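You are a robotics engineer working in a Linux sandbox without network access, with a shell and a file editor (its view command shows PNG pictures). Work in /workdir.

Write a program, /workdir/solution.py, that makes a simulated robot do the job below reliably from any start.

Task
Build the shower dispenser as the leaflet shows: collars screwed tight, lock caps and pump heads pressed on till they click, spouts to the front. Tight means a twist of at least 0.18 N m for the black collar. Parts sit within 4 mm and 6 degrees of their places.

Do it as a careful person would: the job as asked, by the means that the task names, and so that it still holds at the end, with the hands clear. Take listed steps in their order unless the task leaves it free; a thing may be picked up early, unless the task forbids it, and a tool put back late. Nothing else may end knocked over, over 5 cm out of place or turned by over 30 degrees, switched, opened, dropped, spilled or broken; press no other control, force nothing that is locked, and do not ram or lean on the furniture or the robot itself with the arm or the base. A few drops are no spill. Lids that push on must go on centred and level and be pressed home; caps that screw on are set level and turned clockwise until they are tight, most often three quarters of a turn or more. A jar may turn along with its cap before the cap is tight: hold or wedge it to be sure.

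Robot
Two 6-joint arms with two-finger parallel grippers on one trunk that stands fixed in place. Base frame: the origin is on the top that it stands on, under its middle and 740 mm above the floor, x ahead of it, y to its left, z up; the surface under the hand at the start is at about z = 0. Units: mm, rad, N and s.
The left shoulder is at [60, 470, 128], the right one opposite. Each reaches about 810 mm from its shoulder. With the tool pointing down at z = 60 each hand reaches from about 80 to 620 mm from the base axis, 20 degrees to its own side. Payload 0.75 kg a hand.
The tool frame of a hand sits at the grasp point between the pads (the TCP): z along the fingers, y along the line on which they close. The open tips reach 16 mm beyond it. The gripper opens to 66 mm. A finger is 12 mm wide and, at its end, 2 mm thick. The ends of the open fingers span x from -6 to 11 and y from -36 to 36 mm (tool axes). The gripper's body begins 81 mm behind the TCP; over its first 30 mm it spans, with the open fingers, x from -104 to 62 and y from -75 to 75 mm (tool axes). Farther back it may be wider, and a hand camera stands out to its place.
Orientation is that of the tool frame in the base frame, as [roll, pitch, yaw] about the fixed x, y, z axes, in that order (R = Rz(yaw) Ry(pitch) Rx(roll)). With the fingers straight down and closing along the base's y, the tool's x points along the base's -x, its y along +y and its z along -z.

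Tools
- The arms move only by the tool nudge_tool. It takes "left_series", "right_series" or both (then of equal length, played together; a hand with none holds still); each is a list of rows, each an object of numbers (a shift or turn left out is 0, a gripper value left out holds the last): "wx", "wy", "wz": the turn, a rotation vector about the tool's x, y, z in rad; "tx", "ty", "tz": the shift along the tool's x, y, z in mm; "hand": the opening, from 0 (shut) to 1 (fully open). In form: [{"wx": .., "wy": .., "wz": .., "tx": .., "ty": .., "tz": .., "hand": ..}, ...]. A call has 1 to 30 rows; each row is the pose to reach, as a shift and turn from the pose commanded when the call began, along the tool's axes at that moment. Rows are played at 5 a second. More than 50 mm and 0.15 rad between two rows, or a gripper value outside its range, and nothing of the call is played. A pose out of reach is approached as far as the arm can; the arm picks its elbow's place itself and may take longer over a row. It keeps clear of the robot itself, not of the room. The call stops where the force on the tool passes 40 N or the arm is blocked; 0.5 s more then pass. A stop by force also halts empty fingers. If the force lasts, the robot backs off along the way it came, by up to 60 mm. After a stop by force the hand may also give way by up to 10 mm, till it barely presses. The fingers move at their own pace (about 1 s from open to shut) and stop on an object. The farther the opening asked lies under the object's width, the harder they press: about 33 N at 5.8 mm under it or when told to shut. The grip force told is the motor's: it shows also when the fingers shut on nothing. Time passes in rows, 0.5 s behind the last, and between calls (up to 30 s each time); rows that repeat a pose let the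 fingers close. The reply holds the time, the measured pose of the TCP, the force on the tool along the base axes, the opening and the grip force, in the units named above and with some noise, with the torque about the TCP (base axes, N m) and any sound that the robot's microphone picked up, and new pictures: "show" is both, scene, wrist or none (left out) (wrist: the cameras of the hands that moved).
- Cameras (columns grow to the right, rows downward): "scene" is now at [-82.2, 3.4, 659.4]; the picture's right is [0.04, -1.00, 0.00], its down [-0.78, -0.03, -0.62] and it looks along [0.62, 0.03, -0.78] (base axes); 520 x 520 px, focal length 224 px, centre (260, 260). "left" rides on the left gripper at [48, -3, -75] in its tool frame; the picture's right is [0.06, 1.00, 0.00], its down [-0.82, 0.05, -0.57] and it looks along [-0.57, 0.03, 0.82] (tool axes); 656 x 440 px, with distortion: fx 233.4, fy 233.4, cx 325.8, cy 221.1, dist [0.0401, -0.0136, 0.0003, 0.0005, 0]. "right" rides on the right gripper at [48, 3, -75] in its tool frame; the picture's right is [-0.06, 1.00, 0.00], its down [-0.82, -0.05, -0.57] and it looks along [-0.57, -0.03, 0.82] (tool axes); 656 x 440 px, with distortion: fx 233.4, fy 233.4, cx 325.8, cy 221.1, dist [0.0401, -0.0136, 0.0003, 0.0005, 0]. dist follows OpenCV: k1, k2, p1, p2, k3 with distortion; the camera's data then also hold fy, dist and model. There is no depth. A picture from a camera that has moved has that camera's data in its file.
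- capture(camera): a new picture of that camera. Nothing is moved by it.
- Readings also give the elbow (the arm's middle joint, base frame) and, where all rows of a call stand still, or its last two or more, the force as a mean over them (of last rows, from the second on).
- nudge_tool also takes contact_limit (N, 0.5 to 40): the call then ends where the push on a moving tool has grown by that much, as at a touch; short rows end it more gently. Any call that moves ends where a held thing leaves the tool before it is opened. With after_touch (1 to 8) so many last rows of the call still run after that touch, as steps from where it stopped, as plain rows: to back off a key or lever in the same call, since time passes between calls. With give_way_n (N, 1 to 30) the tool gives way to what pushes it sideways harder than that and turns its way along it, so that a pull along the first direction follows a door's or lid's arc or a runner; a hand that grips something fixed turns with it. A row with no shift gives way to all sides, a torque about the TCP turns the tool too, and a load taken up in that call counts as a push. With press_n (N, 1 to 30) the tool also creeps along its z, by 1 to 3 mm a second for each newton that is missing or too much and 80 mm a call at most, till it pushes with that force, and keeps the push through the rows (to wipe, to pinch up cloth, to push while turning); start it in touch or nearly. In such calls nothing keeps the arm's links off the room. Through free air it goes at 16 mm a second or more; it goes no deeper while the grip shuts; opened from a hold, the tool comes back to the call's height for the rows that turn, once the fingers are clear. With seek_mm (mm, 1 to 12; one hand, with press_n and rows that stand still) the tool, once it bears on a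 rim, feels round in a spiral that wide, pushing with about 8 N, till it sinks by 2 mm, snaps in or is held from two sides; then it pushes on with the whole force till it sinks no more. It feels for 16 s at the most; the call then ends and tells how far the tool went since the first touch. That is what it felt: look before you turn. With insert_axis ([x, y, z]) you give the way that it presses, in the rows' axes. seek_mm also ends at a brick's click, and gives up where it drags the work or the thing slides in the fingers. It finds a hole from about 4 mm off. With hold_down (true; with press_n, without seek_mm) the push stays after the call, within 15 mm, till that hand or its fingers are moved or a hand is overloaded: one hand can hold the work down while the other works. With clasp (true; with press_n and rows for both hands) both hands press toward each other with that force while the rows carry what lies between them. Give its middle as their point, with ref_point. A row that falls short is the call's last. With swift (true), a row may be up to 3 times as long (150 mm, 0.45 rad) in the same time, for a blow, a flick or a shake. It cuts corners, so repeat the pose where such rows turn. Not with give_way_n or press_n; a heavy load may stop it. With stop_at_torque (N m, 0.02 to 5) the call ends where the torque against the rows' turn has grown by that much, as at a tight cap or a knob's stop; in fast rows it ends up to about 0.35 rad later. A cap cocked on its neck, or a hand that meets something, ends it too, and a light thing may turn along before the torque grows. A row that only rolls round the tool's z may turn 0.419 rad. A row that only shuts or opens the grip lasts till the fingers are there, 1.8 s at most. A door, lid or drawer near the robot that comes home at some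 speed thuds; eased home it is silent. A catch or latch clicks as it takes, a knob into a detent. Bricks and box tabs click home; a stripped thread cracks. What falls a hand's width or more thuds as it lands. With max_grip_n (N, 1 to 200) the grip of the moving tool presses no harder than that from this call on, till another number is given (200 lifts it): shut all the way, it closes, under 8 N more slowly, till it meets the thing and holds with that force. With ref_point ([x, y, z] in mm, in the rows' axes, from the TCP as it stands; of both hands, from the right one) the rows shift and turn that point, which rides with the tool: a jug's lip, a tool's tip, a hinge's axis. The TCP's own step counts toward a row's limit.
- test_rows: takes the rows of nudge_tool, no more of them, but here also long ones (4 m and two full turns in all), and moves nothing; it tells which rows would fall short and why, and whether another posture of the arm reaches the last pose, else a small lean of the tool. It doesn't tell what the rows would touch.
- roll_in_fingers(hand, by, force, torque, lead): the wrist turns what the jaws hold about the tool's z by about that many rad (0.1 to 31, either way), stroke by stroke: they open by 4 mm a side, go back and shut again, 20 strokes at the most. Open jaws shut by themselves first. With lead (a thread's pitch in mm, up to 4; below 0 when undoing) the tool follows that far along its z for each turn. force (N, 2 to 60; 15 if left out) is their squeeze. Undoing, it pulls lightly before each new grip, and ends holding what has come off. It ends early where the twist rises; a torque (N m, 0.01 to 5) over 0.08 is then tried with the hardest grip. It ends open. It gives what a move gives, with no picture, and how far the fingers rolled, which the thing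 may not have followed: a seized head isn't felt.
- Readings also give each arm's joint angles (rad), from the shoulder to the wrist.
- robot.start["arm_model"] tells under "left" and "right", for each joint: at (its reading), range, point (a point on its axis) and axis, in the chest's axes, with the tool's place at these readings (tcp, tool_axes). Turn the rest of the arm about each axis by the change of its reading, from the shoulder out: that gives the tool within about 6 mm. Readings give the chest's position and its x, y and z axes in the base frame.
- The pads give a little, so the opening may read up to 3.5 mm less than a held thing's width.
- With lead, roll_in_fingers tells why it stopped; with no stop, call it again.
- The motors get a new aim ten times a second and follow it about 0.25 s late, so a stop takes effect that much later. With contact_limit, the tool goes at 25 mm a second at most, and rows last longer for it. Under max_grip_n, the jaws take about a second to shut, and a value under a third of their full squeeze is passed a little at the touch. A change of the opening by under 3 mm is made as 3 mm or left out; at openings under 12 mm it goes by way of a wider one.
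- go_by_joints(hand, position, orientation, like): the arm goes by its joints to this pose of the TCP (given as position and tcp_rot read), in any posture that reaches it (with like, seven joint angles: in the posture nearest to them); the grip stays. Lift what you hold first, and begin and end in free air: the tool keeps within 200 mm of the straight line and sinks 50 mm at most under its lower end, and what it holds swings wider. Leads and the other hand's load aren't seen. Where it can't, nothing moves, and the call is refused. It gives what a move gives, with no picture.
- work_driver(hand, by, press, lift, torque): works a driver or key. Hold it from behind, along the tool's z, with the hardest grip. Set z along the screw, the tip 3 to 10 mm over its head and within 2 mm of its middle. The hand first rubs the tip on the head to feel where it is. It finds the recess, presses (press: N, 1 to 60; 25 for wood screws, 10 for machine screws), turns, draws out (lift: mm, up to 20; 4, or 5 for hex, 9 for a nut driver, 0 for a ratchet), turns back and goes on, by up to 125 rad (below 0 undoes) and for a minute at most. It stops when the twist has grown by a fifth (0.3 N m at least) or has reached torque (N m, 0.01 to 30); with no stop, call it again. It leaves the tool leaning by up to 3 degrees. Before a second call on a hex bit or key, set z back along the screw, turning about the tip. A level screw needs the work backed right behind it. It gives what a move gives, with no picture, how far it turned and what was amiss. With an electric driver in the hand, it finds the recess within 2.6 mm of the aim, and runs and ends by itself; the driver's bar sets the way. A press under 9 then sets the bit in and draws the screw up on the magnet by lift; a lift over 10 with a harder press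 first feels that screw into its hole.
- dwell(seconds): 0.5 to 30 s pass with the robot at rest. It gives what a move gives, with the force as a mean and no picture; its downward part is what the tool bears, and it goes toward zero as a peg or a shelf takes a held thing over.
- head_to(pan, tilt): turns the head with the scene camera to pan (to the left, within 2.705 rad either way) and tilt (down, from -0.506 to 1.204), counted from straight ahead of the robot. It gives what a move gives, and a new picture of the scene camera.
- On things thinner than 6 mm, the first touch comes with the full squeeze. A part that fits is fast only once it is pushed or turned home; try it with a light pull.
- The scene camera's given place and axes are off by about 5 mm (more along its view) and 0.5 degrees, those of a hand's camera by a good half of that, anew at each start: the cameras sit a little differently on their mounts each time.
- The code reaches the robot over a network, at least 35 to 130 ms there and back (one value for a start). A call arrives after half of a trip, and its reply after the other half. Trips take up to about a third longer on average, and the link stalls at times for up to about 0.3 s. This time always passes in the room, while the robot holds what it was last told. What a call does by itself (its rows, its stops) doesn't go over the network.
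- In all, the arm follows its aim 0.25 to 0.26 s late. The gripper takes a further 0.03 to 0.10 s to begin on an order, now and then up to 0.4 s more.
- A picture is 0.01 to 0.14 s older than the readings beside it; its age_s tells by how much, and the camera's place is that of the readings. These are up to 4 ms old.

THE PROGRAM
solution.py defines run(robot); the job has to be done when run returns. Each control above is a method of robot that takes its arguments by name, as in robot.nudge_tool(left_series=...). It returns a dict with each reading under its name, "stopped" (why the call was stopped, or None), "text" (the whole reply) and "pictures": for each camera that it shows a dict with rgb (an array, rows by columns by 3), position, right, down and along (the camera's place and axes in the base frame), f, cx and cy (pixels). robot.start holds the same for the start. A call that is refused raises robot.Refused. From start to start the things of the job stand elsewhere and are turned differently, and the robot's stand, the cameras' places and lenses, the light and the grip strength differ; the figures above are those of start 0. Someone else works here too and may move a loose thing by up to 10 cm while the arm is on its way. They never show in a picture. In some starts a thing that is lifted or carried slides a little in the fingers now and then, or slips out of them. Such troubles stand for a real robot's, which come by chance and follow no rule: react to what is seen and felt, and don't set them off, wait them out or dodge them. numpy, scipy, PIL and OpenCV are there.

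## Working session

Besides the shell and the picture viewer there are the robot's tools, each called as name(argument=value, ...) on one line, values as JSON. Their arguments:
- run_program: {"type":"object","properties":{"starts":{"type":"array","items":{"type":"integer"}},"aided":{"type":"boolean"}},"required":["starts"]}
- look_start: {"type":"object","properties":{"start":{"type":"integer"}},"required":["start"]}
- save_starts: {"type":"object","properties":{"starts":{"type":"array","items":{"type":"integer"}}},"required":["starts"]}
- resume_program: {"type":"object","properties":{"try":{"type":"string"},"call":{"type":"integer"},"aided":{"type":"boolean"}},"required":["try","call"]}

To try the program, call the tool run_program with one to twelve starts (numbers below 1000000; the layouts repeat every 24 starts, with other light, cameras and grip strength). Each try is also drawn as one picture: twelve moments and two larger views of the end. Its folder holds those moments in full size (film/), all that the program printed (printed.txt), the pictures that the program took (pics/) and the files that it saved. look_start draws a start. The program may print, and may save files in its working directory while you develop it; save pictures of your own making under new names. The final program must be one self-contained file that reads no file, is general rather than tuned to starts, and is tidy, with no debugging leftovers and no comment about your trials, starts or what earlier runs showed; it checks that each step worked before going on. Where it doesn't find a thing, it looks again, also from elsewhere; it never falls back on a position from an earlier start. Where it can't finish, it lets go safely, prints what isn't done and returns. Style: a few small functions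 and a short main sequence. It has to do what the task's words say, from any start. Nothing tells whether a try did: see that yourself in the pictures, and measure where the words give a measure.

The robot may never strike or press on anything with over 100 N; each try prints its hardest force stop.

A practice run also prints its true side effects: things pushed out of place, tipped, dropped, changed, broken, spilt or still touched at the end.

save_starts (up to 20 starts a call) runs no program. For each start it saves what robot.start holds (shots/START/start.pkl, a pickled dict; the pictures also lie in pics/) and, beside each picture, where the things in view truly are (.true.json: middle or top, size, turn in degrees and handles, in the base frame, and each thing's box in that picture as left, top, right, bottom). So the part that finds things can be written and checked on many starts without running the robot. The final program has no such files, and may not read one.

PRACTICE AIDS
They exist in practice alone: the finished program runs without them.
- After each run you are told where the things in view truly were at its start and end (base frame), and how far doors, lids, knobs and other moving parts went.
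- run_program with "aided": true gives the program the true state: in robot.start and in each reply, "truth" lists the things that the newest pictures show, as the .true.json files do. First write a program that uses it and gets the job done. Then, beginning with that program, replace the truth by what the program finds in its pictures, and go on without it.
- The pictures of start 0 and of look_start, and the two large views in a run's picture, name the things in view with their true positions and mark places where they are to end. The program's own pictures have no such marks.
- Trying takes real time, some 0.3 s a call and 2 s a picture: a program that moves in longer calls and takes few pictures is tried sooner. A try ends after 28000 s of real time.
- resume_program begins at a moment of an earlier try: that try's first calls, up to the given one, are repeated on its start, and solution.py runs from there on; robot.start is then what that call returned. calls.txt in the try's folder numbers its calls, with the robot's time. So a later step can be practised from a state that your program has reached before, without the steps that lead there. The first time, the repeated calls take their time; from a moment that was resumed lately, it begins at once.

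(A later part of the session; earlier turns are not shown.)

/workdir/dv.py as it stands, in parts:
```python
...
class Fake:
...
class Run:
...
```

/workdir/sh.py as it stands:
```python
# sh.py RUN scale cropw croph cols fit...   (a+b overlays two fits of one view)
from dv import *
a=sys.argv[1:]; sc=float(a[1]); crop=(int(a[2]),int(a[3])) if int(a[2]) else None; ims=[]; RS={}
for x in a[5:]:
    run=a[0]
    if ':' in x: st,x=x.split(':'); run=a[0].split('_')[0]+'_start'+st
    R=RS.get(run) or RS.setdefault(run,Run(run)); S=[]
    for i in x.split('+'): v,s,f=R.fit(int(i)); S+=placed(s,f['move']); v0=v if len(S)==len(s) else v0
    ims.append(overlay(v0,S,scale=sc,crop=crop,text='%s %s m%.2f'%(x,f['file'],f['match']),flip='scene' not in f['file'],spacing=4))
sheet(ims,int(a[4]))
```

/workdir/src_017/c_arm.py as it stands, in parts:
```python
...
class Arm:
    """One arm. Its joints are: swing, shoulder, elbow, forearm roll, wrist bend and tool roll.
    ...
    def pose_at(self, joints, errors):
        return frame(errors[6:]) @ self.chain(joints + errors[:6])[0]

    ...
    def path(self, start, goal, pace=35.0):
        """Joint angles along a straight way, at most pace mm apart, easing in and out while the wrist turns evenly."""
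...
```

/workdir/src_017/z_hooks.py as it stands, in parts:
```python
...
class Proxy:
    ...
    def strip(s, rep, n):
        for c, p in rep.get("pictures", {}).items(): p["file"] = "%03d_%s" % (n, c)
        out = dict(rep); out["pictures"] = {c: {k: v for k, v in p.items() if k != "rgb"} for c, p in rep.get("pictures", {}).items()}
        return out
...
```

run_program(starts=[25,27,28,32,34,38,43,46], aided=true)

```text
start 25: the program ran to its end; ended at 2123 s after 1108 calls; force stops 1, the hardest at 40 N; side effects: none; picture: runs/017_start25/film.png
truly, at the start (base frame, mm): green dispenser bottle middle [566.0, 410.0, 53.0], turned 160.0 degrees; green name plate middle [319.0, 288.0, 22.0], turned -90.0 degrees; dip tube pump middle [434.0, -194.0, 71.0], turned -90.0 degrees; orange dispenser bottle middle [472.0, 196.0, 53.0], turned -82.0 degrees; orange name plate middle [319.0, 412.0, 22.0], turned -90.0 degrees; dip tube pump middle [434.0, -250.0, 71.0], turned -90.0 degrees; purple dispenser bottle middle [400.0, 420.0, 53.0], turned 151.0 degrees; purple name plate middle [319.0, 350.0, 22.0], turned -90.0 degrees; dip tube pump middle [434.0, -306.0, 71.0], turned -90.0 degrees; lock bar middle [239.0, 340.0, 16.0], turned -90.0 degrees; black collar middle [202.0, -138.0, 9.0], turned -31.0 degrees; pump head middle [132.0, -52.0, 11.0], turned -79.0 degrees; black collar middle [374.0, -234.0, 9.0], turned 18.0 degrees; pump head middle [218.0, -217.0, 11.0], turned -115.0 degrees; black collar middle [340.0, -336.0, 9.0], turned -160.0 degrees; pump head middle [160.0, -285.0, 11.0], turned 71.0 degrees
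truly, at the end (base frame, mm): green dispenser bottle middle [333.0, 130.0, 59.0], turned 90.0 degrees; green name plate middle [300.0, 129.0, 24.0], turned -91.0 degrees; dip tube pump middle [333.0, 130.0, 82.0], turned -81.0 degrees; orange dispenser bottle middle [334.0, 50.0, 59.0], turned -90.0 degrees; orange name plate middle [300.0, 49.0, 24.0], turned -90.0 degrees; dip tube pump middle [334.0, 49.0, 82.0], turned -89.0 degrees; purple dispenser bottle middle [333.0, -31.0, 59.0], turned 90.0 degrees; purple name plate middle [300.0, -30.0, 24.0], turned -89.0 degrees; dip tube pump middle [334.0, -31.0, 82.0], turned -51.0 degrees; lock bar middle [333.0, 50.0, 91.0], turned -90.0 degrees; black collar middle [333.0, 130.0, 109.0], turned -28.0 degrees; pump head middle [322.0, 130.0, 146.0], turned -90.0 degrees; black collar middle [334.0, 50.0, 109.0], turned 51.0 degrees; pump head middle [323.0, 49.0, 147.0], turned -89.0 degrees; black collar middle [333.0, -31.0, 109.0], turned -134.0 degrees; pump head middle [323.0, -31.0, 146.0], turned -88.0 degrees

start 27: the program ran to its end; ended at 2581 s after 1300 calls; force stops 6, the hardest at 40 N; side effects: none; picture: runs/017_start27/film.png
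truly, at the start (base frame, mm): green dispenser bottle middle [417.0, 379.0, 53.0], turned 19.0 degrees; green name plate middle [319.0, 288.0, 22.0], turned -90.0 degrees; dip tube pump middle [434.0, -194.0, 71.0], turned -90.0 degrees; orange dispenser bottle middle [443.0, 115.0, 53.0], turned -132.0 degrees; orange name plate middle [319.0, 412.0, 22.0], turned -90.0 degrees; dip tube pump middle [434.0, -250.0, 71.0], turned -90.0 degrees; purple dispenser bottle middle [397.0, 485.0, 53.0], turned 142.0 degrees; purple name plate middle [319.0, 350.0, 22.0], turned -90.0 degrees; dip tube pump middle [434.0, -306.0, 71.0], turned -90.0 degrees; lock bar middle [239.0, 340.0, 16.0], turned -90.0 degrees; black collar middle [486.0, -153.0, 9.0], turned 4.0 degrees; pump head middle [151.0, -83.0, 11.0], turned -85.0 degrees; black collar middle [324.0, -189.0, 9.0], turned -96.0 degrees; pump head middle [213.0, -199.0, 11.0], turned -127.0 degrees; black collar middle [340.0, -308.0, 9.0], turned -119.0 degrees; pump head middle [148.0, -314.0, 11.0], turned -78.0 degrees
truly, at the end (base frame, mm): green dispenser bottle middle [333.0, 130.0, 59.0], turned 0.0 degrees; green name plate middle [300.0, 129.0, 24.0], turned -90.0 degrees; orange dispenser bottle middle [333.0, 49.0, 59.0], turned 180.0 degrees; orange name plate middle [300.0, 49.0, 24.0], turned -90.0 degrees; dip tube pump middle [333.0, 49.0, 82.0], turned -88.0 degrees; purple dispenser bottle middle [334.0, -29.0, 59.0], turned 90.0 degrees; purple name plate middle [300.0, -30.0, 24.0], turned -89.0 degrees; lock bar middle [333.0, 50.0, 91.0], turned -90.0 degrees; black collar middle [333.0, 49.0, 109.0], turned -93.0 degrees; pump head middle [322.0, 130.0, 147.0], turned -88.0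 degrees; black collar middle [333.0, 130.0, 109.0], turned -119.0 degrees; pump head middle [322.0, -29.0, 146.0], turned -91.0 degrees; black collar middle [334.0, -29.0, 109.0], turned -112.0 degrees; pump head middle [148.0, -314.0, 11.0], turned -78.0 degrees; red lock cap middle [334.0, 178.0, 104.0], turned -145.0 degrees; red lock cap middle [334.0, -78.0, 104.0], turned 28.0 degrees
GIVEUP the pump head does not go into its place

start 28: the program ran to its end; ended at 2079 s after 1116 calls; force stops 0; side effects: none; picture: runs/017_start28/film.png
truly, at the start (base frame, mm): green dispenser bottle middle [151.0, -8.0, 53.0], turned 54.0 degrees; green name plate middle [319.0, 88.0, 22.0], turned -90.0 degrees; dip tube pump middle [434.0, -394.0, 71.0], turned -90.0 degrees; orange dispenser bottle middle [455.0, -75.0, 53.0], turned -62.0 degrees; orange name plate middle [319.0, 212.0, 22.0], turned -90.0 degrees; dip tube pump middle [434.0, -450.0, 71.0], turned -90.0 degrees; purple dispenser bottle middle [390.0, 108.0, 53.0], turned -115.0 degrees; purple name plate middle [319.0, 150.0, 22.0], turned -90.0 degrees; dip tube pump middle [434.0, -506.0, 71.0], turned -90.0 degrees; lock bar middle [239.0, 140.0, 16.0], turned -90.0 degrees; black collar middle [361.0, -350.0, 9.0], turned -92.0 degrees; pump head middle [267.0, -402.0, 11.0], turned -90.0 degrees; black collar middle [339.0, -453.0, 9.0], turned -89.0 degrees; pump head middle [149.0, -369.0, 11.0], turned -124.0 degrees; black collar middle [311.0, -524.0, 9.0], turned -88.0 degrees; pump head middle [291.0, -459.0, 11.0], turned 0.0 degrees
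truly, at the end (base frame, mm): green dispenser bottle middle [334.0, -71.0, 59.0], turned 0.0 degrees; green name plate middle [299.0, -71.0, 24.0], turned -90.0 degrees; dip tube pump middle [334.0, -150.0, 82.0], turned -84.0 degrees; orange dispenser bottle middle [334.0, -150.0, 59.0], turned -91.0 degrees; orange name plate middle [299.0, -150.0, 24.0], turned -89.0 degrees; purple dispenser bottle middle [335.0, -229.0, 59.0], turned 180.0 degrees; purple name plate middle [300.0, -230.0, 24.0], turned -89.0 degrees; lock bar middle [334.0, -149.0, 91.0], turned -90.0 degrees; black collar middle [334.0, -71.0, 109.0], turned -153.0 degrees; pump head middle [323.0, -70.0, 146.0], turned -92.0 degrees; black collar middle [334.0, -150.0, 109.0], turned -43.0 degrees; pump head middle [149.0, -369.0, 11.0], turned -124.0 degrees; black collar middle [335.0, -229.0, 109.0], turned -5.0 degrees; pump head middle [323.0, -229.0, 146.0], turned -91.0 degrees; red lock cap middle [334.0, -22.0, 104.0], turned -37.0 degrees; red lock cap middle [334.0, -278.0, 104.0], turned 40.0 degrees
GIVEUP the right arm was stopped: None

start 32: the program ran to its end; ended at 1928 s after 1062 calls; force stops 0; side effects: none; picture: runs/017_start32/film.png
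truly, at the start (base frame, mm): green dispenser bottle middle [474.0, 285.0, 53.0], turned 26.0 degrees; green name plate middle [319.0, 288.0, 22.0], turned -90.0 degrees; dip tube pump middle [434.0, -194.0, 71.0], turned -90.0 degrees; orange dispenser bottle middle [438.0, 200.0, 53.0], turned 131.0 degrees; orange name plate middle [319.0, 412.0, 22.0], turned -90.0 degrees; dip tube pump middle [434.0, -250.0, 71.0], turned -90.0 degrees; purple dispenser bottle middle [526.0, 480.0, 53.0], turned -22.0 degrees; purple name plate middle [319.0, 350.0, 22.0], turned -90.0 degrees; dip tube pump middle [434.0, -306.0, 71.0], turned -90.0 degrees; lock bar middle [236.0, 340.0, 16.0], turned -91.0 degrees; black collar middle [367.0, -142.0, 9.0], turned -38.0 degrees; pump head middle [153.0, -83.0, 11.0], turned -128.0 degrees; black collar middle [344.0, -201.0, 9.0], turned -111.0 degrees; pump head middle [171.0, -179.0, 11.0], turned -108.0 degrees; black collar middle [346.0, -369.0, 9.0], turned -122.0 degrees; pump head middle [200.0, -239.0, 11.0], turned 125.0 degrees
truly, at the end (base frame, mm): green dispenser bottle middle [333.0, 131.0, 59.0], turned 0.0 degrees; green name plate middle [300.0, 130.0, 24.0], turned -90.0 degrees; dip tube pump middle [333.0, 130.0, 82.0], turned -83.0 degrees; orange dispenser bottle middle [333.0, 50.0, 59.0], turned 90.0 degrees; orange name plate middle [300.0, 49.0, 24.0], turned -90.0 degrees; dip tube pump middle [334.0, 50.0, 82.0], turned -84.0 degrees; purple dispenser bottle middle [333.0, -29.0, 59.0], turned -90.0 degrees; purple name plate middle [300.0, -31.0, 24.0], turned -89.0 degrees; dip tube pump middle [334.0, -29.0, 82.0], turned -90.0 degrees; lock bar middle [333.0, 51.0, 91.0], turned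 -90.0 degrees; black collar middle [333.0, 131.0, 109.0], turned -21.0 degrees; pump head middle [321.0, 130.0, 146.0], turned -89.0 degrees; black collar middle [333.0, 50.0, 109.0], turned -90.0 degrees; pump head middle [323.0, 50.0, 146.0], turned -91.0 degrees; black collar middle [333.0, -29.0, 109.0], turned -92.0 degrees; pump head middle [323.0, -29.0, 147.0], turned -89.0 degrees

start 34: the program ran to its end; ended at 2829 s after 1454 calls; force stops 6, the hardest at 62 N; side effects: none; picture: runs/017_start34/film.png
truly, at the start (base frame, mm): green dispenser bottle middle [480.0, 370.0, 53.0], turned 90.0 degrees; green name plate middle [319.0, 138.0, 22.0], turned -90.0 degrees; dip tube pump middle [434.0, -344.0, 71.0], turned -90.0 degrees; orange dispenser bottle middle [188.0, -11.0, 53.0], turned 91.0 degrees; orange name plate middle [319.0, 262.0, 22.0], turned -90.0 degrees; dip tube pump middle [434.0, -400.0, 71.0], turned -90.0 degrees; purple dispenser bottle middle [438.0, 273.0, 53.0], turned 22.0 degrees; purple name plate middle [319.0, 200.0, 22.0], turned -90.0 degrees; dip tube pump middle [434.0, -456.0, 71.0], turned -90.0 degrees; lock bar middle [239.0, 190.0, 16.0], turned -90.0 degrees; black collar middle [320.0, -359.0, 9.0], turned -58.0 degrees; pump head middle [124.0, -245.0, 11.0], turned -93.0 degrees; black collar middle [377.0, -365.0, 9.0], turned -96.0 degrees; pump head middle [330.0, -288.0, 11.0], turned -101.0 degrees; black collar middle [342.0, -439.0, 9.0], turned -117.0 degrees; pump head middle [211.0, -404.0, 11.0], turned -75.0 degrees
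truly, at the end (base frame, mm): green dispenser bottle middle [334.0, -20.0, 59.0], turned -2.0 degrees; green name plate middle [300.0, -21.0, 24.0], turned -90.0 degrees; dip tube pump middle [334.0, -20.0, 82.0], turned -80.0 degrees; orange dispenser bottle middle [333.0, -100.0, 59.0], turned 90.0 degrees; orange name plate middle [300.0, -99.0, 24.0], turned -89.0 degrees; dip tube pump middle [334.0, -100.0, 82.0], turned -71.0 degrees; purple dispenser bottle middle [334.0, -180.0, 59.0], turned -89.0 degrees; purple name plate middle [300.0, -179.0, 24.0], turned -89.0 degrees; dip tube pump middle [334.0, -180.0, 82.0], turned -57.0 degrees; lock bar middle [334.0, -100.0, 91.0], turned -90.0 degrees; black collar middle [333.0, -100.0, 109.0], turned -52.0 degrees; pump head middle [323.0, -100.0, 146.0], turned -91.0 degrees; black collar middle [334.0, -20.0, 109.0], turned -52.0 degrees; pump head middle [330.0, -288.0, 11.0], turned -101.0 degrees; black collar middle [334.0, -180.0, 109.0], turned -94.0 degrees; pump head middle [322.0, -180.0, 146.0], turned -91.0 degrees
GIVEUP the left arm was stopped: stopped in row 16 (left hand): the force on the tool passed its limit at 62 N (the readings are from after the stop); the commanded pose is now the measured one

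start 38: the program ran to its end; ended at 2015 s after 1048 calls; force stops 0; side effects: none; picture: runs/017_start38/film.png
truly, at the start (base frame, mm): green dispenser bottle middle [414.0, 217.0, 53.0], turned 91.0 degrees; green name plate middle [319.0, 88.0, 22.0], turned -90.0 degrees; dip tube pump middle [434.0, -394.0, 71.0], turned -90.0 degrees; orange dispenser bottle middle [544.0, 220.0, 53.0], turned -134.0 degrees; orange name plate middle [319.0, 212.0, 22.0], turned -90.0 degrees; dip tube pump middle [434.0, -450.0, 71.0], turned -90.0 degrees; purple dispenser bottle middle [491.0, -7.0, 53.0], turned -2.0 degrees; purple name plate middle [319.0, 150.0, 22.0], turned -90.0 degrees; dip tube pump middle [434.0, -506.0, 71.0], turned -90.0 degrees; lock bar middle [239.0, 140.0, 16.0], turned -90.0 degrees; black collar middle [345.0, -347.0, 9.0], turned 49.0 degrees; pump head middle [261.0, -349.0, 11.0], turned 106.0 degrees; black collar middle [330.0, -439.0, 9.0], turned -78.0 degrees; pump head middle [163.0, -384.0, 11.0], turned 20.0 degrees; black collar middle [334.0, -557.0, 9.0], turned -67.0 degrees; pump head middle [249.0, -416.0, 11.0], turned -98.0 degrees
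truly, at the end (base frame, mm): green dispenser bottle middle [335.0, -70.0, 59.0], turned 90.0 degrees; green name plate middle [300.0, -70.0, 24.0], turned -90.0 degrees; orange dispenser bottle middle [335.0, -150.0, 59.0], turned -180.0 degrees; orange name plate middle [299.0, -151.0, 24.0], turned -90.0 degrees; purple dispenser bottle middle [334.0, -230.0, 59.0], turned -2.0 degrees; purple name plate middle [300.0, -230.0, 24.0], turned -90.0 degrees; dip tube pump middle [334.0, -229.0, 82.0], turned -69.0 degrees; lock bar middle [333.0, -149.0, 91.0], turned -90.0 degrees; black collar middle [335.0, -70.0, 109.0], turned 32.0 degrees; pump head middle [324.0, -70.0, 146.0], turned -90.0 degrees; black collar middle [335.0, -150.0, 109.0], turned -29.0 degrees; pump head middle [163.0, -384.0, 11.0], turned 20.0 degrees; black collar middle [334.0, -230.0, 109.0], turned -6.0 degrees; pump head middle [324.0, -150.0, 146.0], turned -90.0 degrees; red lock cap middle [334.0, -22.0, 104.0], turned -87.0 degrees; red lock cap middle [334.0, -278.0, 104.0], turned -128.0 degrees
GIVEUP the right arm was stopped: None

start 43: the program ran to its end; ended at 2179 s after 1132 calls; force stops 0; side effects: none; picture: runs/017_start43/film.png
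truly, at the start (base frame, mm): green dispenser bottle middle [480.0, 57.0, 53.0], turned 5.0 degrees; green name plate middle [319.0, 288.0, 22.0], turned -90.0 degrees; dip tube pump middle [434.0, -194.0, 71.0], turned -90.0 degrees; orange dispenser bottle middle [485.0, -56.0, 53.0], turned -152.0 degrees; orange name plate middle [319.0, 412.0, 22.0], turned -90.0 degrees; dip tube pump middle [434.0, -250.0, 71.0], turned -90.0 degrees; purple dispenser bottle middle [529.0, 428.0, 53.0], turned 159.0 degrees; purple name plate middle [319.0, 350.0, 22.0], turned -90.0 degrees; dip tube pump middle [434.0, -306.0, 71.0], turned -90.0 degrees; lock bar middle [239.0, 340.0, 16.0], turned -90.0 degrees; black collar middle [279.0, -148.0, 9.0], turned -2.0 degrees; pump head middle [201.0, -183.0, 11.0], turned -78.0 degrees; black collar middle [335.0, -237.0, 9.0], turned -90.0 degrees; pump head middle [266.0, -255.0, 11.0], turned 101.0 degrees; black collar middle [324.0, -369.0, 9.0], turned -114.0 degrees; pump head middle [199.0, -337.0, 11.0], turned -62.0 degrees
truly, at the end (base frame, mm): green dispenser bottle middle [335.0, 129.0, 59.0], turned 0.0 degrees; green name plate middle [300.0, 129.0, 24.0], turned -90.0 degrees; dip tube pump middle [335.0, 129.0, 82.0], turned -66.0 degrees; orange dispenser bottle middle [334.0, 50.0, 59.0], turned -180.0 degrees; orange name plate middle [299.0, 50.0, 24.0], turned -90.0 degrees; dip tube pump middle [334.0, 49.0, 82.0], turned -95.0 degrees; purple dispenser bottle middle [334.0, -31.0, 59.0], turned 90.0 degrees; purple name plate middle [299.0, -31.0, 24.0], turned -90.0 degrees; dip tube pump middle [334.0, -30.0, 82.0], turned -55.0 degrees; lock bar middle [334.0, 50.0, 91.0], turned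 -90.0 degrees; black collar middle [335.0, 129.0, 109.0], turned -23.0 degrees; pump head middle [324.0, 129.0, 146.0], turned -89.0 degrees; black collar middle [334.0, 50.0, 109.0], turned -69.0 degrees; pump head middle [323.0, 49.0, 146.0], turned -89.0 degrees; black collar middle [334.0, -31.0, 109.0], turned -76.0 degrees; pump head middle [323.0, -30.0, 147.0], turned -91.0 degrees

start 46: the program ran to its end; ended at 1960 s after 1047 calls; force stops 0; side effects: none; picture: runs/017_start46/film.png
truly, at the start (base frame, mm): green dispenser bottle middle [35.0, 256.0, 53.0], turned 161.0 degrees; green name plate middle [319.0, 288.0, 22.0], turned -90.0 degrees; dip tube pump middle [434.0, -194.0, 71.0], turned -90.0 degrees; orange dispenser bottle middle [427.0, 318.0, 53.0], turned 124.0 degrees; orange name plate middle [319.0, 412.0, 22.0], turned -90.0 degrees; dip tube pump middle [434.0, -250.0, 71.0], turned -90.0 degrees; purple dispenser bottle middle [500.0, 145.0, 53.0], turned 165.0 degrees; purple name plate middle [319.0, 350.0, 22.0], turned -90.0 degrees; dip tube pump middle [434.0, -306.0, 71.0], turned -90.0 degrees; lock bar middle [239.0, 340.0, 16.0], turned -90.0 degrees; black collar middle [409.0, -116.0, 9.0], turned -107.0 degrees; pump head middle [255.0, -155.0, 11.0], turned -80.0 degrees; black collar middle [186.0, -197.0, 9.0], turned 104.0 degrees; pump head middle [165.0, -123.0, 11.0], turned -125.0 degrees; black collar middle [358.0, -242.0, 9.0], turned -108.0 degrees; pump head middle [155.0, -295.0, 11.0], turned -76.0 degrees
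truly, at the end (base frame, mm): green dispenser bottle middle [334.0, 130.0, 59.0], turned -179.0 degrees; green name plate middle [300.0, 130.0, 24.0], turned -90.0 degrees; dip tube pump middle [335.0, 130.0, 82.0], turned -88.0 degrees; orange dispenser bottle middle [334.0, 51.0, 59.0], turned 90.0 degrees; orange name plate middle [299.0, 49.0, 24.0], turned -90.0 degrees; dip tube pump middle [333.0, 51.0, 82.0], turned -102.0 degrees; purple dispenser bottle middle [333.0, -29.0, 59.0], turned -180.0 degrees; purple name plate middle [299.0, -31.0, 24.0], turned -90.0 degrees; dip tube pump middle [334.0, -29.0, 82.0], turned -73.0 degrees; lock bar middle [333.0, 50.0, 91.0], turned -90.0 degrees; black collar middle [334.0, 130.0, 109.0], turned 46.0 degrees; pump head middle [324.0, 130.0, 146.0], turned -89.0 degrees; black collar middle [334.0, 51.0, 109.0], turned 93.0 degrees; pump head middle [323.0, 51.0, 147.0], turned -88.0 degrees; black collar middle [333.0, -29.0, 109.0], turned -77.0 degrees; pump head middle [323.0, -29.0, 147.0], turned -92.0 degrees
```

```bash
cd /workdir; for s in 25 27 28 32 34 38 43 46; do echo "== $s"; ./lg 017_start$s "TROUBLE|STOP|REACH|pop|thud|SURVEY|GIVEUP|Trace" 0 99999 16 125 | sed 's/(the readings.*//; s/nudge_tool stopped in//'; done
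```

```text
== 25
[6 14] SURVEY base 340 53; pump rack 436 -247; leaflet 587 60; green bottle 578 415; orange bottle 480 199; purple bottle 410
[1073 2048] STOP  row 1 (right hand): the force on the tool passed its limit at 40 N 
[1073 2048] TAKE TROUBLE the fingers did not close on the pump head
[1073 2048] MOVE_PART TROUBLE the fingers did not close on the pump head
== 27
[6 13] SURVEY base 329 48; pump rack 430 -252; leaflet 563 -36; green bottle 412 377; orange bottle 436 112; purple bottle 39
[1006 1929] STOP  row 3 (right hand): the force on the tool passed its limit at 40 N 
[1008 1932] STOP  row 3 (right hand): the force on the tool passed its limit at 40 N 
[1012 1937] STOP  row 3 (right hand): the force on the tool passed its limit at 40 N 
[1048 1996] STOP  row 3 (right hand): the force on the tool passed its limit at 40 N 
[1052 2002] STOP  row 3 (right hand): the force on the tool passed its limit at 40 N 
[1054 2004] STOP  row 3 (right hand): the force on the tool passed its limit at 40 N 
[1111 2128] PUT TROUBLE the pump head does not go into its place
[1111 2128] MOVE_PART TROUBLE the pump head does not go into its place
[1201 2333] PUT TROUBLE the pump head does not go into its place
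[1201 2333] RECOVER TROUBLE the pump head does not go into its place
[1201 2333] GIVEUP the pump head does not go into its place
[1212 2377] TAKE TROUBLE the pump head does not keep still
[1212 2377] MOVE_PART TROUBLE the pump head does not keep still
== 28
[6 10] SURVEY base 321 -143; pump rack 421 -427; leaflet 536 -215; green bottle 138 -2; orange bottle 440 -69; purple bottle 
[336 688] MOVE_PART TROUBLE no hand can get at the lock bar
[339 706] SURVEY base 321 -143; pump rack 421 -427; leaflet 536 -215; pump 428 -371; pump 414 -482; pump 421 -427; lock bar 2
[1039 1937] REACH ["right hand out of reach, approached as far as the arm can: row 29 (row 29: the arm would meet the robot's
[1039 1937] TAKE TROUBLE the right arm was stopped: None
[1039 1937] MOVE_PART TROUBLE the right arm was stopped: None
[1041 1940] REACH ["right hand out of reach, approached as far as the arm can: row 5 (row 5: the arm would meet the robot's b
[1041 1940] TAKE TROUBLE the right arm was stopped: None
[1041 1940] MOVE_PART TROUBLE the right arm was stopped: None
[1043 1942] REACH ["right hand out of reach, approached as far as the arm can: row 5 (row 5: the arm would meet the robot's b
[1043 1942] TAKE TROUBLE the right arm was stopped: None
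[1043 1942] MOVE_PART TROUBLE the right arm was stopped: None
[1044 1944] REACH ["right hand out of reach, approached as far as the arm can: row 5 (row 5: the arm would meet the robot's b
[1044 1944] TAKE TROUBLE the right arm was stopped: None
[1044 1944] MOVE_PART TROUBLE the right arm was stopped: None
[1045 1945] REACH ["right hand out of reach, approached as far as the arm can: row 4 (row 4: the arm would meet the robot's b
== 32
[6 13] SURVEY base 337 41; pump rack 437 -261; leaflet 538 27; green bottle 478 276; orange bottle 441 192; purple bottle 530
== 34
[6 15] SURVEY base 341 -103; pump rack 446 -404; leaflet 441 11; green bottle 484 369; orange bottle 192 -15; purple bottle 4
[501 1031] REGISTER TROUBLE the dispenser is not seen where it should be
[1101 2058] STOP  row 15 (left hand): the force on the tool passed its limit at 57 N 
[1101 2058] TAKE TROUBLE the left arm was stopped: stopped in row 15 (left hand): the force on the tool passed its limit at 5
[1101 2058] MOVE_PART TROUBLE the left arm was stopped: stopped in row 15 (left hand): the force on the tool passed its limit
[1103 2063] STOP  row 16 (left hand): the force on the tool passed its limit at 62 N 
[1103 2063] TAKE TROUBLE the left arm was stopped: stopped in row 16 (left hand): the force on the tool passed its limit at 6
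[1103 2063] MOVE_PART TROUBLE the left arm was stopped: stopped in row 16 (left hand): the force on the tool passed its limit
[1105 2068] STOP  row 16 (left hand): the force on the tool passed its limit at 60 N 
[1105 2068] TAKE TROUBLE the left arm was stopped: stopped in row 16 (left hand): the force on the tool passed its limit at 6
[1105 2068] MOVE_PART TROUBLE the left arm was stopped: stopped in row 16 (left hand): the force on the tool passed its limit
[1107 2072] STOP  row 16 (left hand): the force on the tool passed its limit at 58 N 
[1107 2072] TAKE TROUBLE the left arm was stopped: stopped in row 16 (left hand): the force on the tool passed its limit at 5
[1107 2072] MOVE_PART TROUBLE the left arm was stopped: stopped in row 16 (left hand): the force on the tool passed its limit
[1109 2077] STOP  row 16 (left hand): the force on the tool passed its limit at 56 N 
[1109 2077] TAKE TROUBLE the left arm was stopped: stopped in row 16 (left hand): the force on the tool passed its limit at 5
== 38
[6 12] SURVEY base 341 -150; pump rack 444 -452; leaflet 573 -151; green bottle 423 220; orange bottle 556 224; purple bottle
[1034 1998] REACH ["right hand out of reach, approached as far as the arm can: row 26 (row 26: the arm would meet the robot's
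[1034 1998] TAKE TROUBLE the right arm was stopped: None
[1034 1998] MOVE_PART TROUBLE the right arm was stopped: None
[1036 2001] REACH ["right hand out of reach, approached as far as the arm can: row 4 (row 4: the arm would meet the robot's b
[1036 2001] TAKE TROUBLE the right arm was stopped: None
[1036 2001] MOVE_PART TROUBLE the right arm was stopped: None
[1037 2002] REACH ["right hand out of reach, approached as far as the arm can: row 4 (row 4: the arm would meet the robot's b
[1037 2002] TAKE TROUBLE the right arm was stopped: None
[1037 2002] MOVE_PART TROUBLE the right arm was stopped: None
[1038 2004] REACH ["right hand out of reach, approached as far as the arm can: row 4 (row 4: the arm would meet the robot's b
[1038 2004] TAKE TROUBLE the right arm was stopped: None
[1038 2004] MOVE_PART TROUBLE the right arm was stopped: None
[1039 2006] REACH ["right hand out of reach, approached as far as the arm can: row 4 (row 4: the arm would meet the robot's b
[1039 2006] TAKE TROUBLE the right arm was stopped: None
[1039 2006] MOVE_PART TROUBLE the right arm was stopped: None
== 43
[6 14] SURVEY base 340 52; pump rack 441 -251; leaflet 575 -18; green bottle 487 59; orange bottle 495 -55; purple bottle 536
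[140 329] MOVE_PART TROUBLE no hand can get at the green name plate
[142 338] SURVEY base 340 52; pump rack 441 -251; leaflet 570 -17; pump 441 -195; pump 441 -307; pump 441 -251; lock bar 243 
[329 687] LOCATE TROUBLE the lock cap is not where it was seen
== 46
[6 15] SURVEY base 340 46; pump rack 443 -255; leaflet 583 190; green bottle 38 252; orange bottle 430 313; purple bottle 507
```

```bash
cd /workdir && export OMP_NUM_THREADS=1 OPENBLAS_NUM_THREADS=1; grep -h REACH runs/017_start28/dev.txt | head -1 | cut -c1-600; cat > t67.py <<'E'
from dv import *
for s,n in((28,1039),(38,1034),(34,1101),(25,1073)):
    R=Run('017_start%d'%s); m=[m for m in R.D['moves'] if m['n']<=n][-1]; A=Arm(Fake(R.D['start']),m['side']); A.errors=m['errors']
    print(s,m['side'],m['who'],m['n'],'from',m['q0'],A.pose_at(m['q0'],A.errors)[:3,3],'\n  want',m['want'],A.pose_at(m['want'],A.errors)[:3,3],'\n  got',m['q'],A.pose_at(m['q'],A.errors)[:3,3],A.pose_at(m['q'],A.errors)[:3,0],A.pose_at(m['q'],A.errors)[:3,2]); r=R.D['calls'][n-1][2]; print('  F',r[m['side']+'_force'],r[m['side']+'_ft_torque'],r[m['side']+'_elbow'],r[m['side']+'_width'])
E
python3 t67.py; ./lg 017_start34 "TAKE|LOCATE|INSPECT|SURVEY" 1000 1135 14 150;  ./lg 017_start25 "TAKE|LOCATE|INSPECT" 1060 1100 14 150
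```

```text
[1039 1937] REACH ["right hand out of reach, approached as far as the arm can: row 29 (row 29: the arm would meet the robot's body; short by 9.0 mm and 0.0 rad)"]
28 right go 1039 from [ 1.02  0.53  1.02 -0.16  1.46  0.65] [315.37 -61.8  204.72] 
  want [ 0.83 -0.21  2.37 -0.09  1.23 -0.34] [ 143.75 -364.14   65.88] 
  got [ 0.84 -0.28  2.3  -0.1   1.37 -0.35] [ 144.91 -364.46   97.76] [-0.43 -0.88  0.21] [-0.08 -0.19 -0.98]
  F [-0.5, 1.5, 4.8] [-0.17, 0.25, -0.03] [4.0, -531.9, 421.9] 65.9
38 right go 1034 from [0.83 0.39 1.21 0.09 1.52 0.56] [ 341.9  -150.97  201.08] 
  want [ 0.39 -0.43  2.51  0.3   1.12  1.18] [ 166.39 -379.99   65.92] 
  got [ 0.39 -0.5   2.41  0.3   1.28  1.2 ] [ 166.78 -379.4   101.53] [-0.66  0.72  0.21] [-0.14  0.16 -0.98]
  F [-1.1, -1.7, 3.5] [-0.13, 0.21, 0.05] [-75.0, -524.9, 397.0] 66.0
34 left go 1101 from [ 0.14 -0.13  1.62  0.04  1.64  0.07] [319.65 509.63 258.05] 
  want [-0.96  0.46  1.71 -0.64  0.55  1.21] [291.25  43.79  72.09] 
  got [-0.95  0.38  1.69 -0.62  0.61  1.17] [291.95  44.39 111.5 ] [ 0.01  0.79 -0.61] [ 0.   -0.61 -0.79]
  F [-3.8, 3.6, -2.2] [-0.17, -0.15, 0.13] [127.0, 377.1, 412.1] 66.0
25 right go 1072 from [ 1.12 -0.07  2.36  0.08  0.83 -1.39] [ 149.34 -272.99   36.48] 
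  want [ 1.12 -0.    2.39  0.08  0.74 -1.38] [ 149.56 -273.12   17.56] 
  got [ 1.12 -0.01  2.39  0.09  0.74 -1.39] [ 149.41 -273.1    17.99] [ 0.79 -0.61 -0.  ] [-0.  0. -1.]
  F [-0.5, -0.5, 0.2] [0.16, -0.15, 0.01] [59.1, -471.8, 434.0] 29.0
[1015 1928] INSPECT collar (1.6 -78.3 106.1 | 0.1 0.3 31.1)
[1017 1931] INSPECT collar (1.7 -78.2 105.7 | 0.1 0.3 31.1)
[1098 2041] INSPECT collar (1.4 -78.4 100.9 | 0.0 0.0 -0.5)
[1101 2058] TAKE TROUBLE the left arm was stopped: stopped in row 15 (left hand): the force on the tool passed its limit at 57 N (the readings are fro
[1103 2063] TAKE TROUBLE the left arm was stopped: stopped in row 16 (left hand): the force on the tool passed its limit at 62 N (the readings are fro
[1105 2068] TAKE TROUBLE the left arm was stopped: stopped in row 16 (left hand): the force on the tool passed its limit at 60 N (the readings are fro
[1107 2072] TAKE TROUBLE the left arm was stopped: stopped in row 16 (left hand): the force on the tool passed its limit at 58 N (the readings are fro
[1109 2077] TAKE TROUBLE the left arm was stopped: stopped in row 16 (left hand): the force on the tool passed its limit at 56 N (the readings are fro
[1111 2082] TAKE TROUBLE the left arm was stopped: stopped in row 16 (left hand): the force on the tool passed its limit at 62 N (the readings are fro
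[1114 2090] LOCATE TROUBLE the pump head is not where it was seen
[1116 2096] LOCATE TROUBLE the pump head is not where it was seen
[1119 2105] LOCATE TROUBLE the pump head is not where it was seen
[1121 2111] LOCATE TROUBLE the pump head is not where it was seen
[1121 2111] TAKE TROUBLE the pump head is not where it was seen
[1065 2022] INSPECT pump head (0.3 0.7 136.0 | 0.0 0.2 0.6)
[1069 2041] LOCATE pump head (149.6 -273.1 -3.4 | 0.0 0.0 160.5) [(514, 0.58), (515, 0.76), (516, 0.77)]
[1073 2048] TAKE TROUBLE the fingers did not close on the pump head
[1080 2058] LOCATE pump head (150.0 -273.0 -3.2 | 0.0 0.0 160.5) [(517, 0.45), (518, 0.73), (519, 0.75)]
[1088 2071] TAKE pump head right tilt 0 cost 2.5 w 18.9
```

```bash
cd /workdir && ./lg 017_start27 "TAKE|LOCATE|LOWER|PRESS|LINE_UP|in_hand" 975 1060 44 165
```

```text
[977 1879] LOWER 18.9 rim 8.8 floor -2.0 r 4.5 off (-15.5 8.4 18.9 | 0.5 -0.1 1.7) F [-7.3, -9.4, 14.9]
[979 1881]    fit 439 in_hand<place 979_right [-0.44  0.06  0.09 -0.01 -0.03 -1.93] m 0.23 n 149 f 1.00
[979 1881]    fit 440 in_hand<place 979_right [-5.58 -0.01 -1.93  0.   -0.48  9.59] m 0.38 n 156 f 1.00
[984 1888]    fit 443 in_hand<place 984_right [ 0.14  0.   -1.2   0.01  0.31 -0.13] m 0.34 n 151 f 1.00
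[984 1888]    fit 444 in_hand<place 984_right [-1.12  0.06  5.04 -0.03 -4.04  0.27] m 0.42 n 173 f 1.00
[989 1894]    fit 448 in_hand<place 989_right [-0.41 -0.06 -1.2   0.    0.16 -0.36] m 0.32 n 154 f 1.00
[989 1894]    fit 449 in_hand<place 989_right [-0.83  0.05  4.92 -0.02 -4.44  0.14] m 0.38 n 170 f 1.00
[994 1901]    fit 453 in_hand<place 994_right [ 0.16  0.09 -0.84 -0.02  0.59  0.  ] m 0.38 n 152 f 1.00
[994 1901]    fit 454 in_hand<place 994_right [-0.36  0.02 -1.9  -0.01  2.26 -0.09] m 0.38 n 153 f 1.00
[998 1907] LINE_UP pump head z 13.3 bias [ 4.99  1.44 -3.51] miss (-19.1 10.8 3.5 | 1.2 0.5 2.1)
[1002 1925] LOWER 3.0 rim 8.8 floor -2.0 r 4.5 off (-23.2 14.0 3.0 | 1.8 1.4 2.3) F [-4.2, 25.6, 6.6]
[1008 1932] PRESS False off (-30.0 11.8 -1.1 | 4.2 8.6 0.7) 10:3.0 13:-0.4 16:-0.4 19:-0.4 23:-1.1
[1011 1935]    fit 458 in_hand<place 1011_right [ 0.08 -0.2  -1.66  0.03 -0.11 -0.46] m 0.36 n 154 f 1.00
[1011 1935]    fit 459 in_hand<place 1011_right [ 3.11  0.   -4.8   0.    1.55 -0.46] m 0.39 n 144 f 1.00
[1016 1942]    fit 462 in_hand<place 1016_right [ 1.3  -0.11  0.47  0.01  0.12 -0.52] m 0.36 n 150 f 1.00
[1016 1942]    fit 463 in_hand<place 1016_right [ 3.43  0.02 -0.07 -0.02 -1.23 -0.48] m 0.40 n 149 f 1.00
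[1021 1948]    fit 466 in_hand<place 1021_right [-0.47 -0.06  1.31  0.    0.02 -0.96] m 0.32 n 151 f 1.00
[1021 1948]    fit 467 in_hand<place 1021_right [-1.55 -0.04  2.97  0.01 -1.97  1.17] m 0.37 n 156 f 1.00
[1026 1955]    fit 471 in_hand<place 1026_right [-0.52 -0.02  1.21 -0.01 -0.05 -0.9 ] m 0.32 n 149 f 1.00
[1026 1955]    fit 472 in_hand<place 1026_right [-1.68 -0.08  1.74  0.01  0.56 -1.01] m 0.34 n 152 f 1.00
[1030 1960] LINE_UP pump head z 13.3 bias [11.7   2.01 -9.28] miss (-15.5 11.3 11.9 | 2.2 0.1 1.8)
[1033 1976] LOWER 17.4 rim 8.8 floor -2.0 r 4.5 off (-15.8 15.5 17.4 | 1.9 -0.1 2.4) F [-3.5, -9.2, -1.3]
[1036 1979]    fit 475 in_hand<place 1036_right [ 0.43  0.02 -0.38 -0.03 -0.   -0.4 ] m 0.35 n 150 f 1.00
[1036 1979]    fit 476 in_hand<place 1036_right [ 1.09 -0.   -0.99 -0.02  0.45 -0.34] m 0.37 n 142 f 1.00
[1041 1986]    fit 479 in_hand<place 1041_right [-0.17 -0.05  0.12 -0.01 -0.1  -1.  ] m 0.33 n 150 f 1.00
[1041 1986]    fit 480 in_hand<place 1041_right [-0.51 -0.06  0.24  0.02  0.26  0.52] m 0.36 n 150 f 1.00
[1046 1992]    fit 484 in_hand<place 1046_right [-0.11 -0.08 -0.7   0.02  0.19  0.4 ] m 0.37 n 153 f 1.00
[1046 1992]    fit 485 in_hand<place 1046_right [-0.78 -0.09 -0.63  0.01  0.7   0.47] m 0.41 n 150 f 1.00
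[1051 1999]    fit 489 in_hand<place 1051_right [ 0.11 -0.02  0.98  0.    0.16 -0.93] m 0.37 n 149 f 1.00
[1051 1999]    fit 490 in_hand<place 1051_right [-0.49  0.01  1.49 -0.   -0.92  0.2 ] m 0.34 n 154 f 1.00
[1055 2005] LINE_UP pump head z 13.3 bias [15.72  1.61 -9.28] miss (-15.8 12.7 14.7 | 2.8 -0.4 1.9)
[1058 2022] LOWER 19.1 rim 8.8 floor -2.0 r 4.5 off (-7.9 10.2 19.1 | 1.7 -0.9 1.2) F [1.9, 0.3, 5.6]
```

```bash
cd /workdir && export OMP_NUM_THREADS=1 OPENBLAS_NUM_THREADS=1; ./lg 017_start27 "TAKE|LOCATE|LOWER|PRESS|LINE_UP|in_hand|seat" 935 978 24 165; ./lg 017_start27 "LOCATE" 935 978 24 400 | head -3; grep -o "SURVEY.*" runs/017_start34/dev.txt | tr ';' '\n' | grep head | tr '\n' ';'
```

```text
[935 1791]    fit 410 in_hand<take 935_right [-0.3   0.13 -0.22 -0.01  0.01 -0.58] m 0.44 n 124 f 1.00
[935 1791]    fit 411 in_hand<take 935_right [ 1.7   0.07 -0.43 -0.   -3.95 -1.97] m 0.50 n 124 f 1.00
[935 1791] TAKE pump head right tilt 24 cost 6.4 w 19.4
[938 1801]    fit 412 in_hand<place 938_right [-0.19 -0.   -0.23 -0.    0.08  0.06] m 0.45 n 127 f 1.00
[938 1801]    fit 413 in_hand<place 938_right [ 4.7   0.1  -1.48  0.    1.93  2.61] m 0.61 n 114 f 1.00
[938 1801]    fit 415 seat<place 938_right [ 0.73  0.33 -0.02  0.    0.   -0.  ] m 0.69 n 131 f 1.00
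[943 1808]    fit 416 in_hand<place 943_right [-0.27 -0.11  0.26 -0.01 -0.03  0.2 ] m 0.56 n 114 f 1.00
[943 1808]    fit 417 in_hand<place 943_right [-0.37 -0.12  0.34 -0.01 -0.12  0.11] m 0.57 n 113 f 1.00
[943 1808]    fit 419 seat<place 943_right [0.08 0.08 0.   0.   0.   0.  ] m 0.67 n 96 f 1.00
[947 1813] LINE_UP pump head z 13.3 bias [0. 0. 0.] miss (-0.2 -0.4 1.6 | 0.1 -0.0 0.1)
[951 1831] LOWER 5.3 rim 8.8 floor -2.0 r 4.5 off (-1.7 -0.4 5.3 | 0.7 0.6 0.2) F [7.0, 14.4, 5.9]
[953 1834] PRESS False off (-14.5 1.3 -21.5 | -1.0 5.3 0.3) 6:5.4 10:-21.5
[955 1837]    fit 420 in_hand<place 955_right [-0.93 -0.07 -0.83  0.02 -0.01 -0.91] m 0.21 n 146 f 1.00
[955 1837]    fit 421 in_hand<place 955_right [-3.07  0.09 -7.86 -0.02 -2.95  4.34] m 0.34 n 149 f 1.00
[955 1837]    fit 423 seat<place 955_right [ 0.36 -0.02 -0.01 -0.   -0.    0.  ] m 0.58 n 101 f 1.00
[960 1843]    fit 424 in_hand<place 960_right [-0.6   0.04 -1.73 -0.01 -0.03  0.84] m 0.31 n 144 f 1.00
[960 1843]    fit 425 in_hand<place 960_right [-5.99 -0.04 -0.04  0.02 -2.14  7.27] m 0.37 n 156 f 1.00
[960 1843]    fit 428 seat<place 960_right [2.31 0.39 0.01 0.   0.   0.  ] m 0.54 n 105 f 1.00
[965 1850]    fit 429 in_hand<place 965_right [-0.23  0.15 -1.14 -0.04  0.17 -1.91] m 0.27 n 151 f 1.00
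[965 1850]    fit 430 in_hand<place 965_right [-5.33  0.03 -0.24  0.01 -4.96  7.23] m 0.31 n 166 f 1.00
[965 1850]    fit 433 seat<place 965_right [2.23 0.37 0.03 0.   0.   0.  ] m 0.50 n 103 f 1.00
[970 1857]    fit 434 in_hand<place 970_right [-0.78 -0.08 -0.96  0.01 -0.3   1.02] m 0.30 n 145 f 1.00
[970 1857]    fit 435 in_hand<place 970_right [-5.49 -0.11 -0.43  0.02 -1.37  7.11] m 0.36 n 153 f 1.00
[970 1857]    fit 438 seat<place 970_right [ 2.39  0.5   0.04  0.    0.   -0.  ] m 0.47 n 104 f 1.00
 pump head 140 -250; pump head 228 -407; pump head 291 41; pump head 352 -291; pump head 140 -249; pump head 226 -405; pump head 138 -249; pump head 224 -410; pump head 31 -47;
```

```bash
cd /workdir && export OMP_NUM_THREADS=1 OPENBLAS_NUM_THREADS=1; python3 sh.py 017_start27 1.7 170 190 4 411 413 417 419 421 425 440 444
```

```text
(no output)
```

View /workdir/v/a.png

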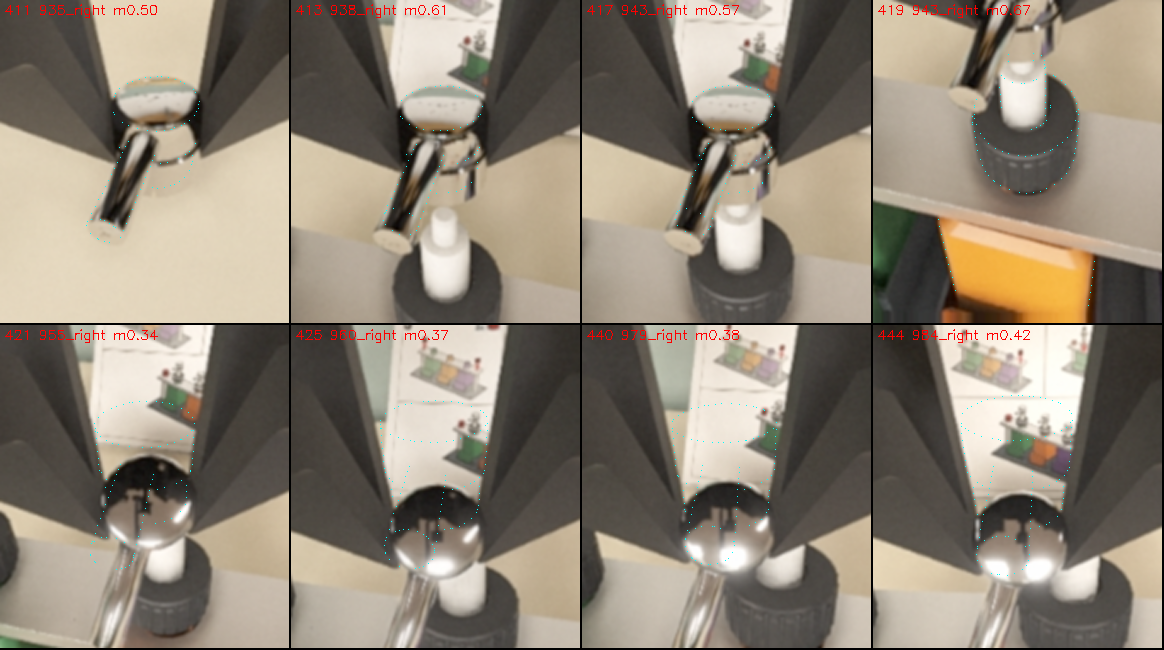

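```bash
cd /workdir && export OMP_NUM_THREADS=1 OPENBLAS_NUM_THREADS=1; cat > t68.py <<'E'
from dv import *
import re
for run in sorted(glob.glob('runs/%s_*'%sys.argv[1])):
    R=Run(os.path.basename(run)); head=False; k=0
    for l in open(run+'/dev.txt'):
        if not l.startswith('['): continue
        n=int(l[1:].split()[0])
        if ' TAKE ' in l and 'TROUBLE' not in l: head='pump head' in l; tk=l.split('head ')[-1].split(' cost')[0]; k=0
        if head and ' LOWER ' in l and k<2:
            k+=1; T=R.D['calls'][n-1][2].get('truth',[]); P=[t['centre'] for t in T if 'collar' in t['name']]; Hs=[t for t in T if 'head' in t['name'] and 148<t['centre'][2]<165]
            s=''
            if Hs and P:
                h=np.array(Hs[0]['centre']); p=min(P,key=lambda p:norm(h[:2]-p[:2])); s='true %s %d'%((h-p+(11,0,-37.5)).tolist(),Hs[0]['yaw'])
            print('\n',run.split('start')[1],n,tk,l.split('LOWER ')[1].split(' rim')[0],re.search(r'off \((\S+ \S+)',l).group(1),s,end=' ')
        if head and ' PRESS ' in l and k<3: print('|',l.split('PRESS ')[1][0],re.search(r'off \((\S+ \S+)',l).group(1),l.split(') ')[-1].strip(),end='')
E
python3 t68.py 017
```

```text
 25 999 left tilt 0 3.4 0.0 0.0 true [-1.0, 0.0, 2.5] -89 | T -2.0 0.8 6:3.3 10:0.2
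 25 1030 right tilt 0 -1.6 -0.5 0.2  
 25 1057 left tilt 12 3.5 1.8 0.7 true [0.0, -1.0, 5.5] -89 | T -0.5 0.8 6:3.4 10:2.4 13:-1.8
 25 1098 right tilt 0 2.7 0.7 -1.1 true [0.0, -1.0, 6.5] -89 | T 1.3 -2.6 6:1.8 10:0.6 13:-0.4 16:-3.8
 27 910 left tilt 0 2.5 1.1 -0.2 true [0.0, 0.0, 4.5] -88 | T -1.8 0.1 6:2.4 10:1.4 13:-2.1
 27 951 right tilt 24 5.3 -1.7 -0.4 true [-6.0, -1.0, 8.5] -93 | F -14.5 1.3 6:5.4 10:-21.5
 27 977 right tilt 24 18.9 -15.5 8.4  | F -30.0 11.8 10:3.0 13:-0.4 16:-0.4 19:-0.4 23:-1.1| F -3.1 -1.8 6:-4.2| F 2.1 -2.3 6:-4.1| F -0.1 0.7 
 27 1270 right tilt 0 10.7 1.1 0.7 true [1.0, 1.0, 8.5] -91 
 27 1277 right tilt 0 9.9 0.4 0.4 true [1.0, 0.0, 8.5] -91 | T -2.8 0.0 6:5.1 10:5.0 13:0.9
 28 976 right tilt 0 10.0 2.0 0.1 true [4.0, 1.0, 8.5] -91 
 28 990 right tilt 0 7.7 1.4 1.3 true [0.0, 1.0, 5.5] -91 | T -2.0 0.3 6:3.3 10:2.6 13:-1.5
 28 1085 right tilt 12 8.9 0.2 0.4 true [0.0, 1.0, 7.5] -91 
 28 1096 right tilt 12 7.3 -0.6 0.8 true [0.0, 1.0, 5.5] -91 | T -0.2 0.5 
 32 968 left tilt 12 1.8 1.9 -1.0 true [-1.0, -1.0, 4.5] -90 | T -2.3 0.2 6:2.1 10:2.1 13:-1.3
 32 1012 right tilt 24 4.6 -0.5 -0.3 true [1.0, 0.0, 5.5] -90 | T -2.3 -0.8 6:4.6 10:3.2 13:-1.7
 32 1053 right tilt 12 5.7 -0.2 -1.5 true [0.0, 0.0, 5.5] -90 | T -1.7 -0.8 6:5.3 10:1.0
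 34 1147 right tilt 0 7.3 2.1 0.2 true [-3.0, -1.0, 8.5] -92 
 34 1168 right tilt 0 7.2 -0.0 -0.2 true [-1.0, 0.0, 3.5] -91 
 34 1294 right tilt 0 8.9 0.2 0.2 true [-2.0, 1.0, 8.5] -93 
 34 1309 right tilt 0 9.5 0.3 0.8 true [-3.0, -1.0, 8.5] -91 | T -1.3 0.8 6:6.2 10:5.9 13:2.4
 34 1366 right tilt 0 11.5 1.6 0.2 true [3.0, 1.0, 9.5] -90 
 34 1380 right tilt 0 8.6 1.2 1.4 true [-1.0, 1.0, 10.5] -89 | F -4.9 1.9 10:5.7 13:5.6 16:5.6 19:5.3 23:4.1| T 1.2 0.3 
 38 969 right tilt 0 8.1 0.1 -0.4 true [3.0, 0.0, 9.5] -90 
 38 976 right tilt 0 9.0 0.9 -0.3 true [4.0, -1.0, 9.5] -90 | T 0.3 -1.7 6:4.4 10:2.9 13:-0.8
 38 1028 right tilt 0 1.2 -0.4 -0.2  | T -0.4 -0.2 
 43 988 right tilt 0 -1.7 -0.9 -0.4  
 43 1019 left tilt 0 3.4 0.1 0.7 true [0.0, 0.0, 3.5] -89 | T -0.6 0.8 6:3.3 10:2.8 13:2.4 16:-1.0
 43 1052 right tilt 12 -2.3 -1.4 -0.2  
 43 1083 left tilt 0 6.8 0.0 -1.2 true [0.0, 0.0, 4.5] -90 | T -1.5 -0.1 6:6.4 10:5.0 13:4.4 16:0.9
 43 1123 right tilt 0 5.9 0.2 -0.1 true [1.0, 0.0, 6.5] -91 | T 0.8 -1.3 6:5.4 10:4.3 13:-0.1
 46 898 right tilt 12 -1.5 0.4 -0.9  
 46 930 left tilt 12 9.9 0.9 -2.6 true [4.0, -2.0, 8.5] -89 
 46 943 left tilt 12 8.8 0.9 -2.4 true [2.0, -4.0, 8.5] -89 | T -0.8 -0.5 
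 46 999 left tilt 12 4.7 -0.3 -0.5 true [-1.0, 0.0, 5.5] -88 | T -3.1 -0.0 6:4.3 10:3.7 13:-1.1
 46 1038 right tilt 0 2.0 -0.5 -1.3 true [0.0, 0.0, 6.5] -92 | T 1.3 -2.9 6:1.8 10:0.5 13:-4.1
```

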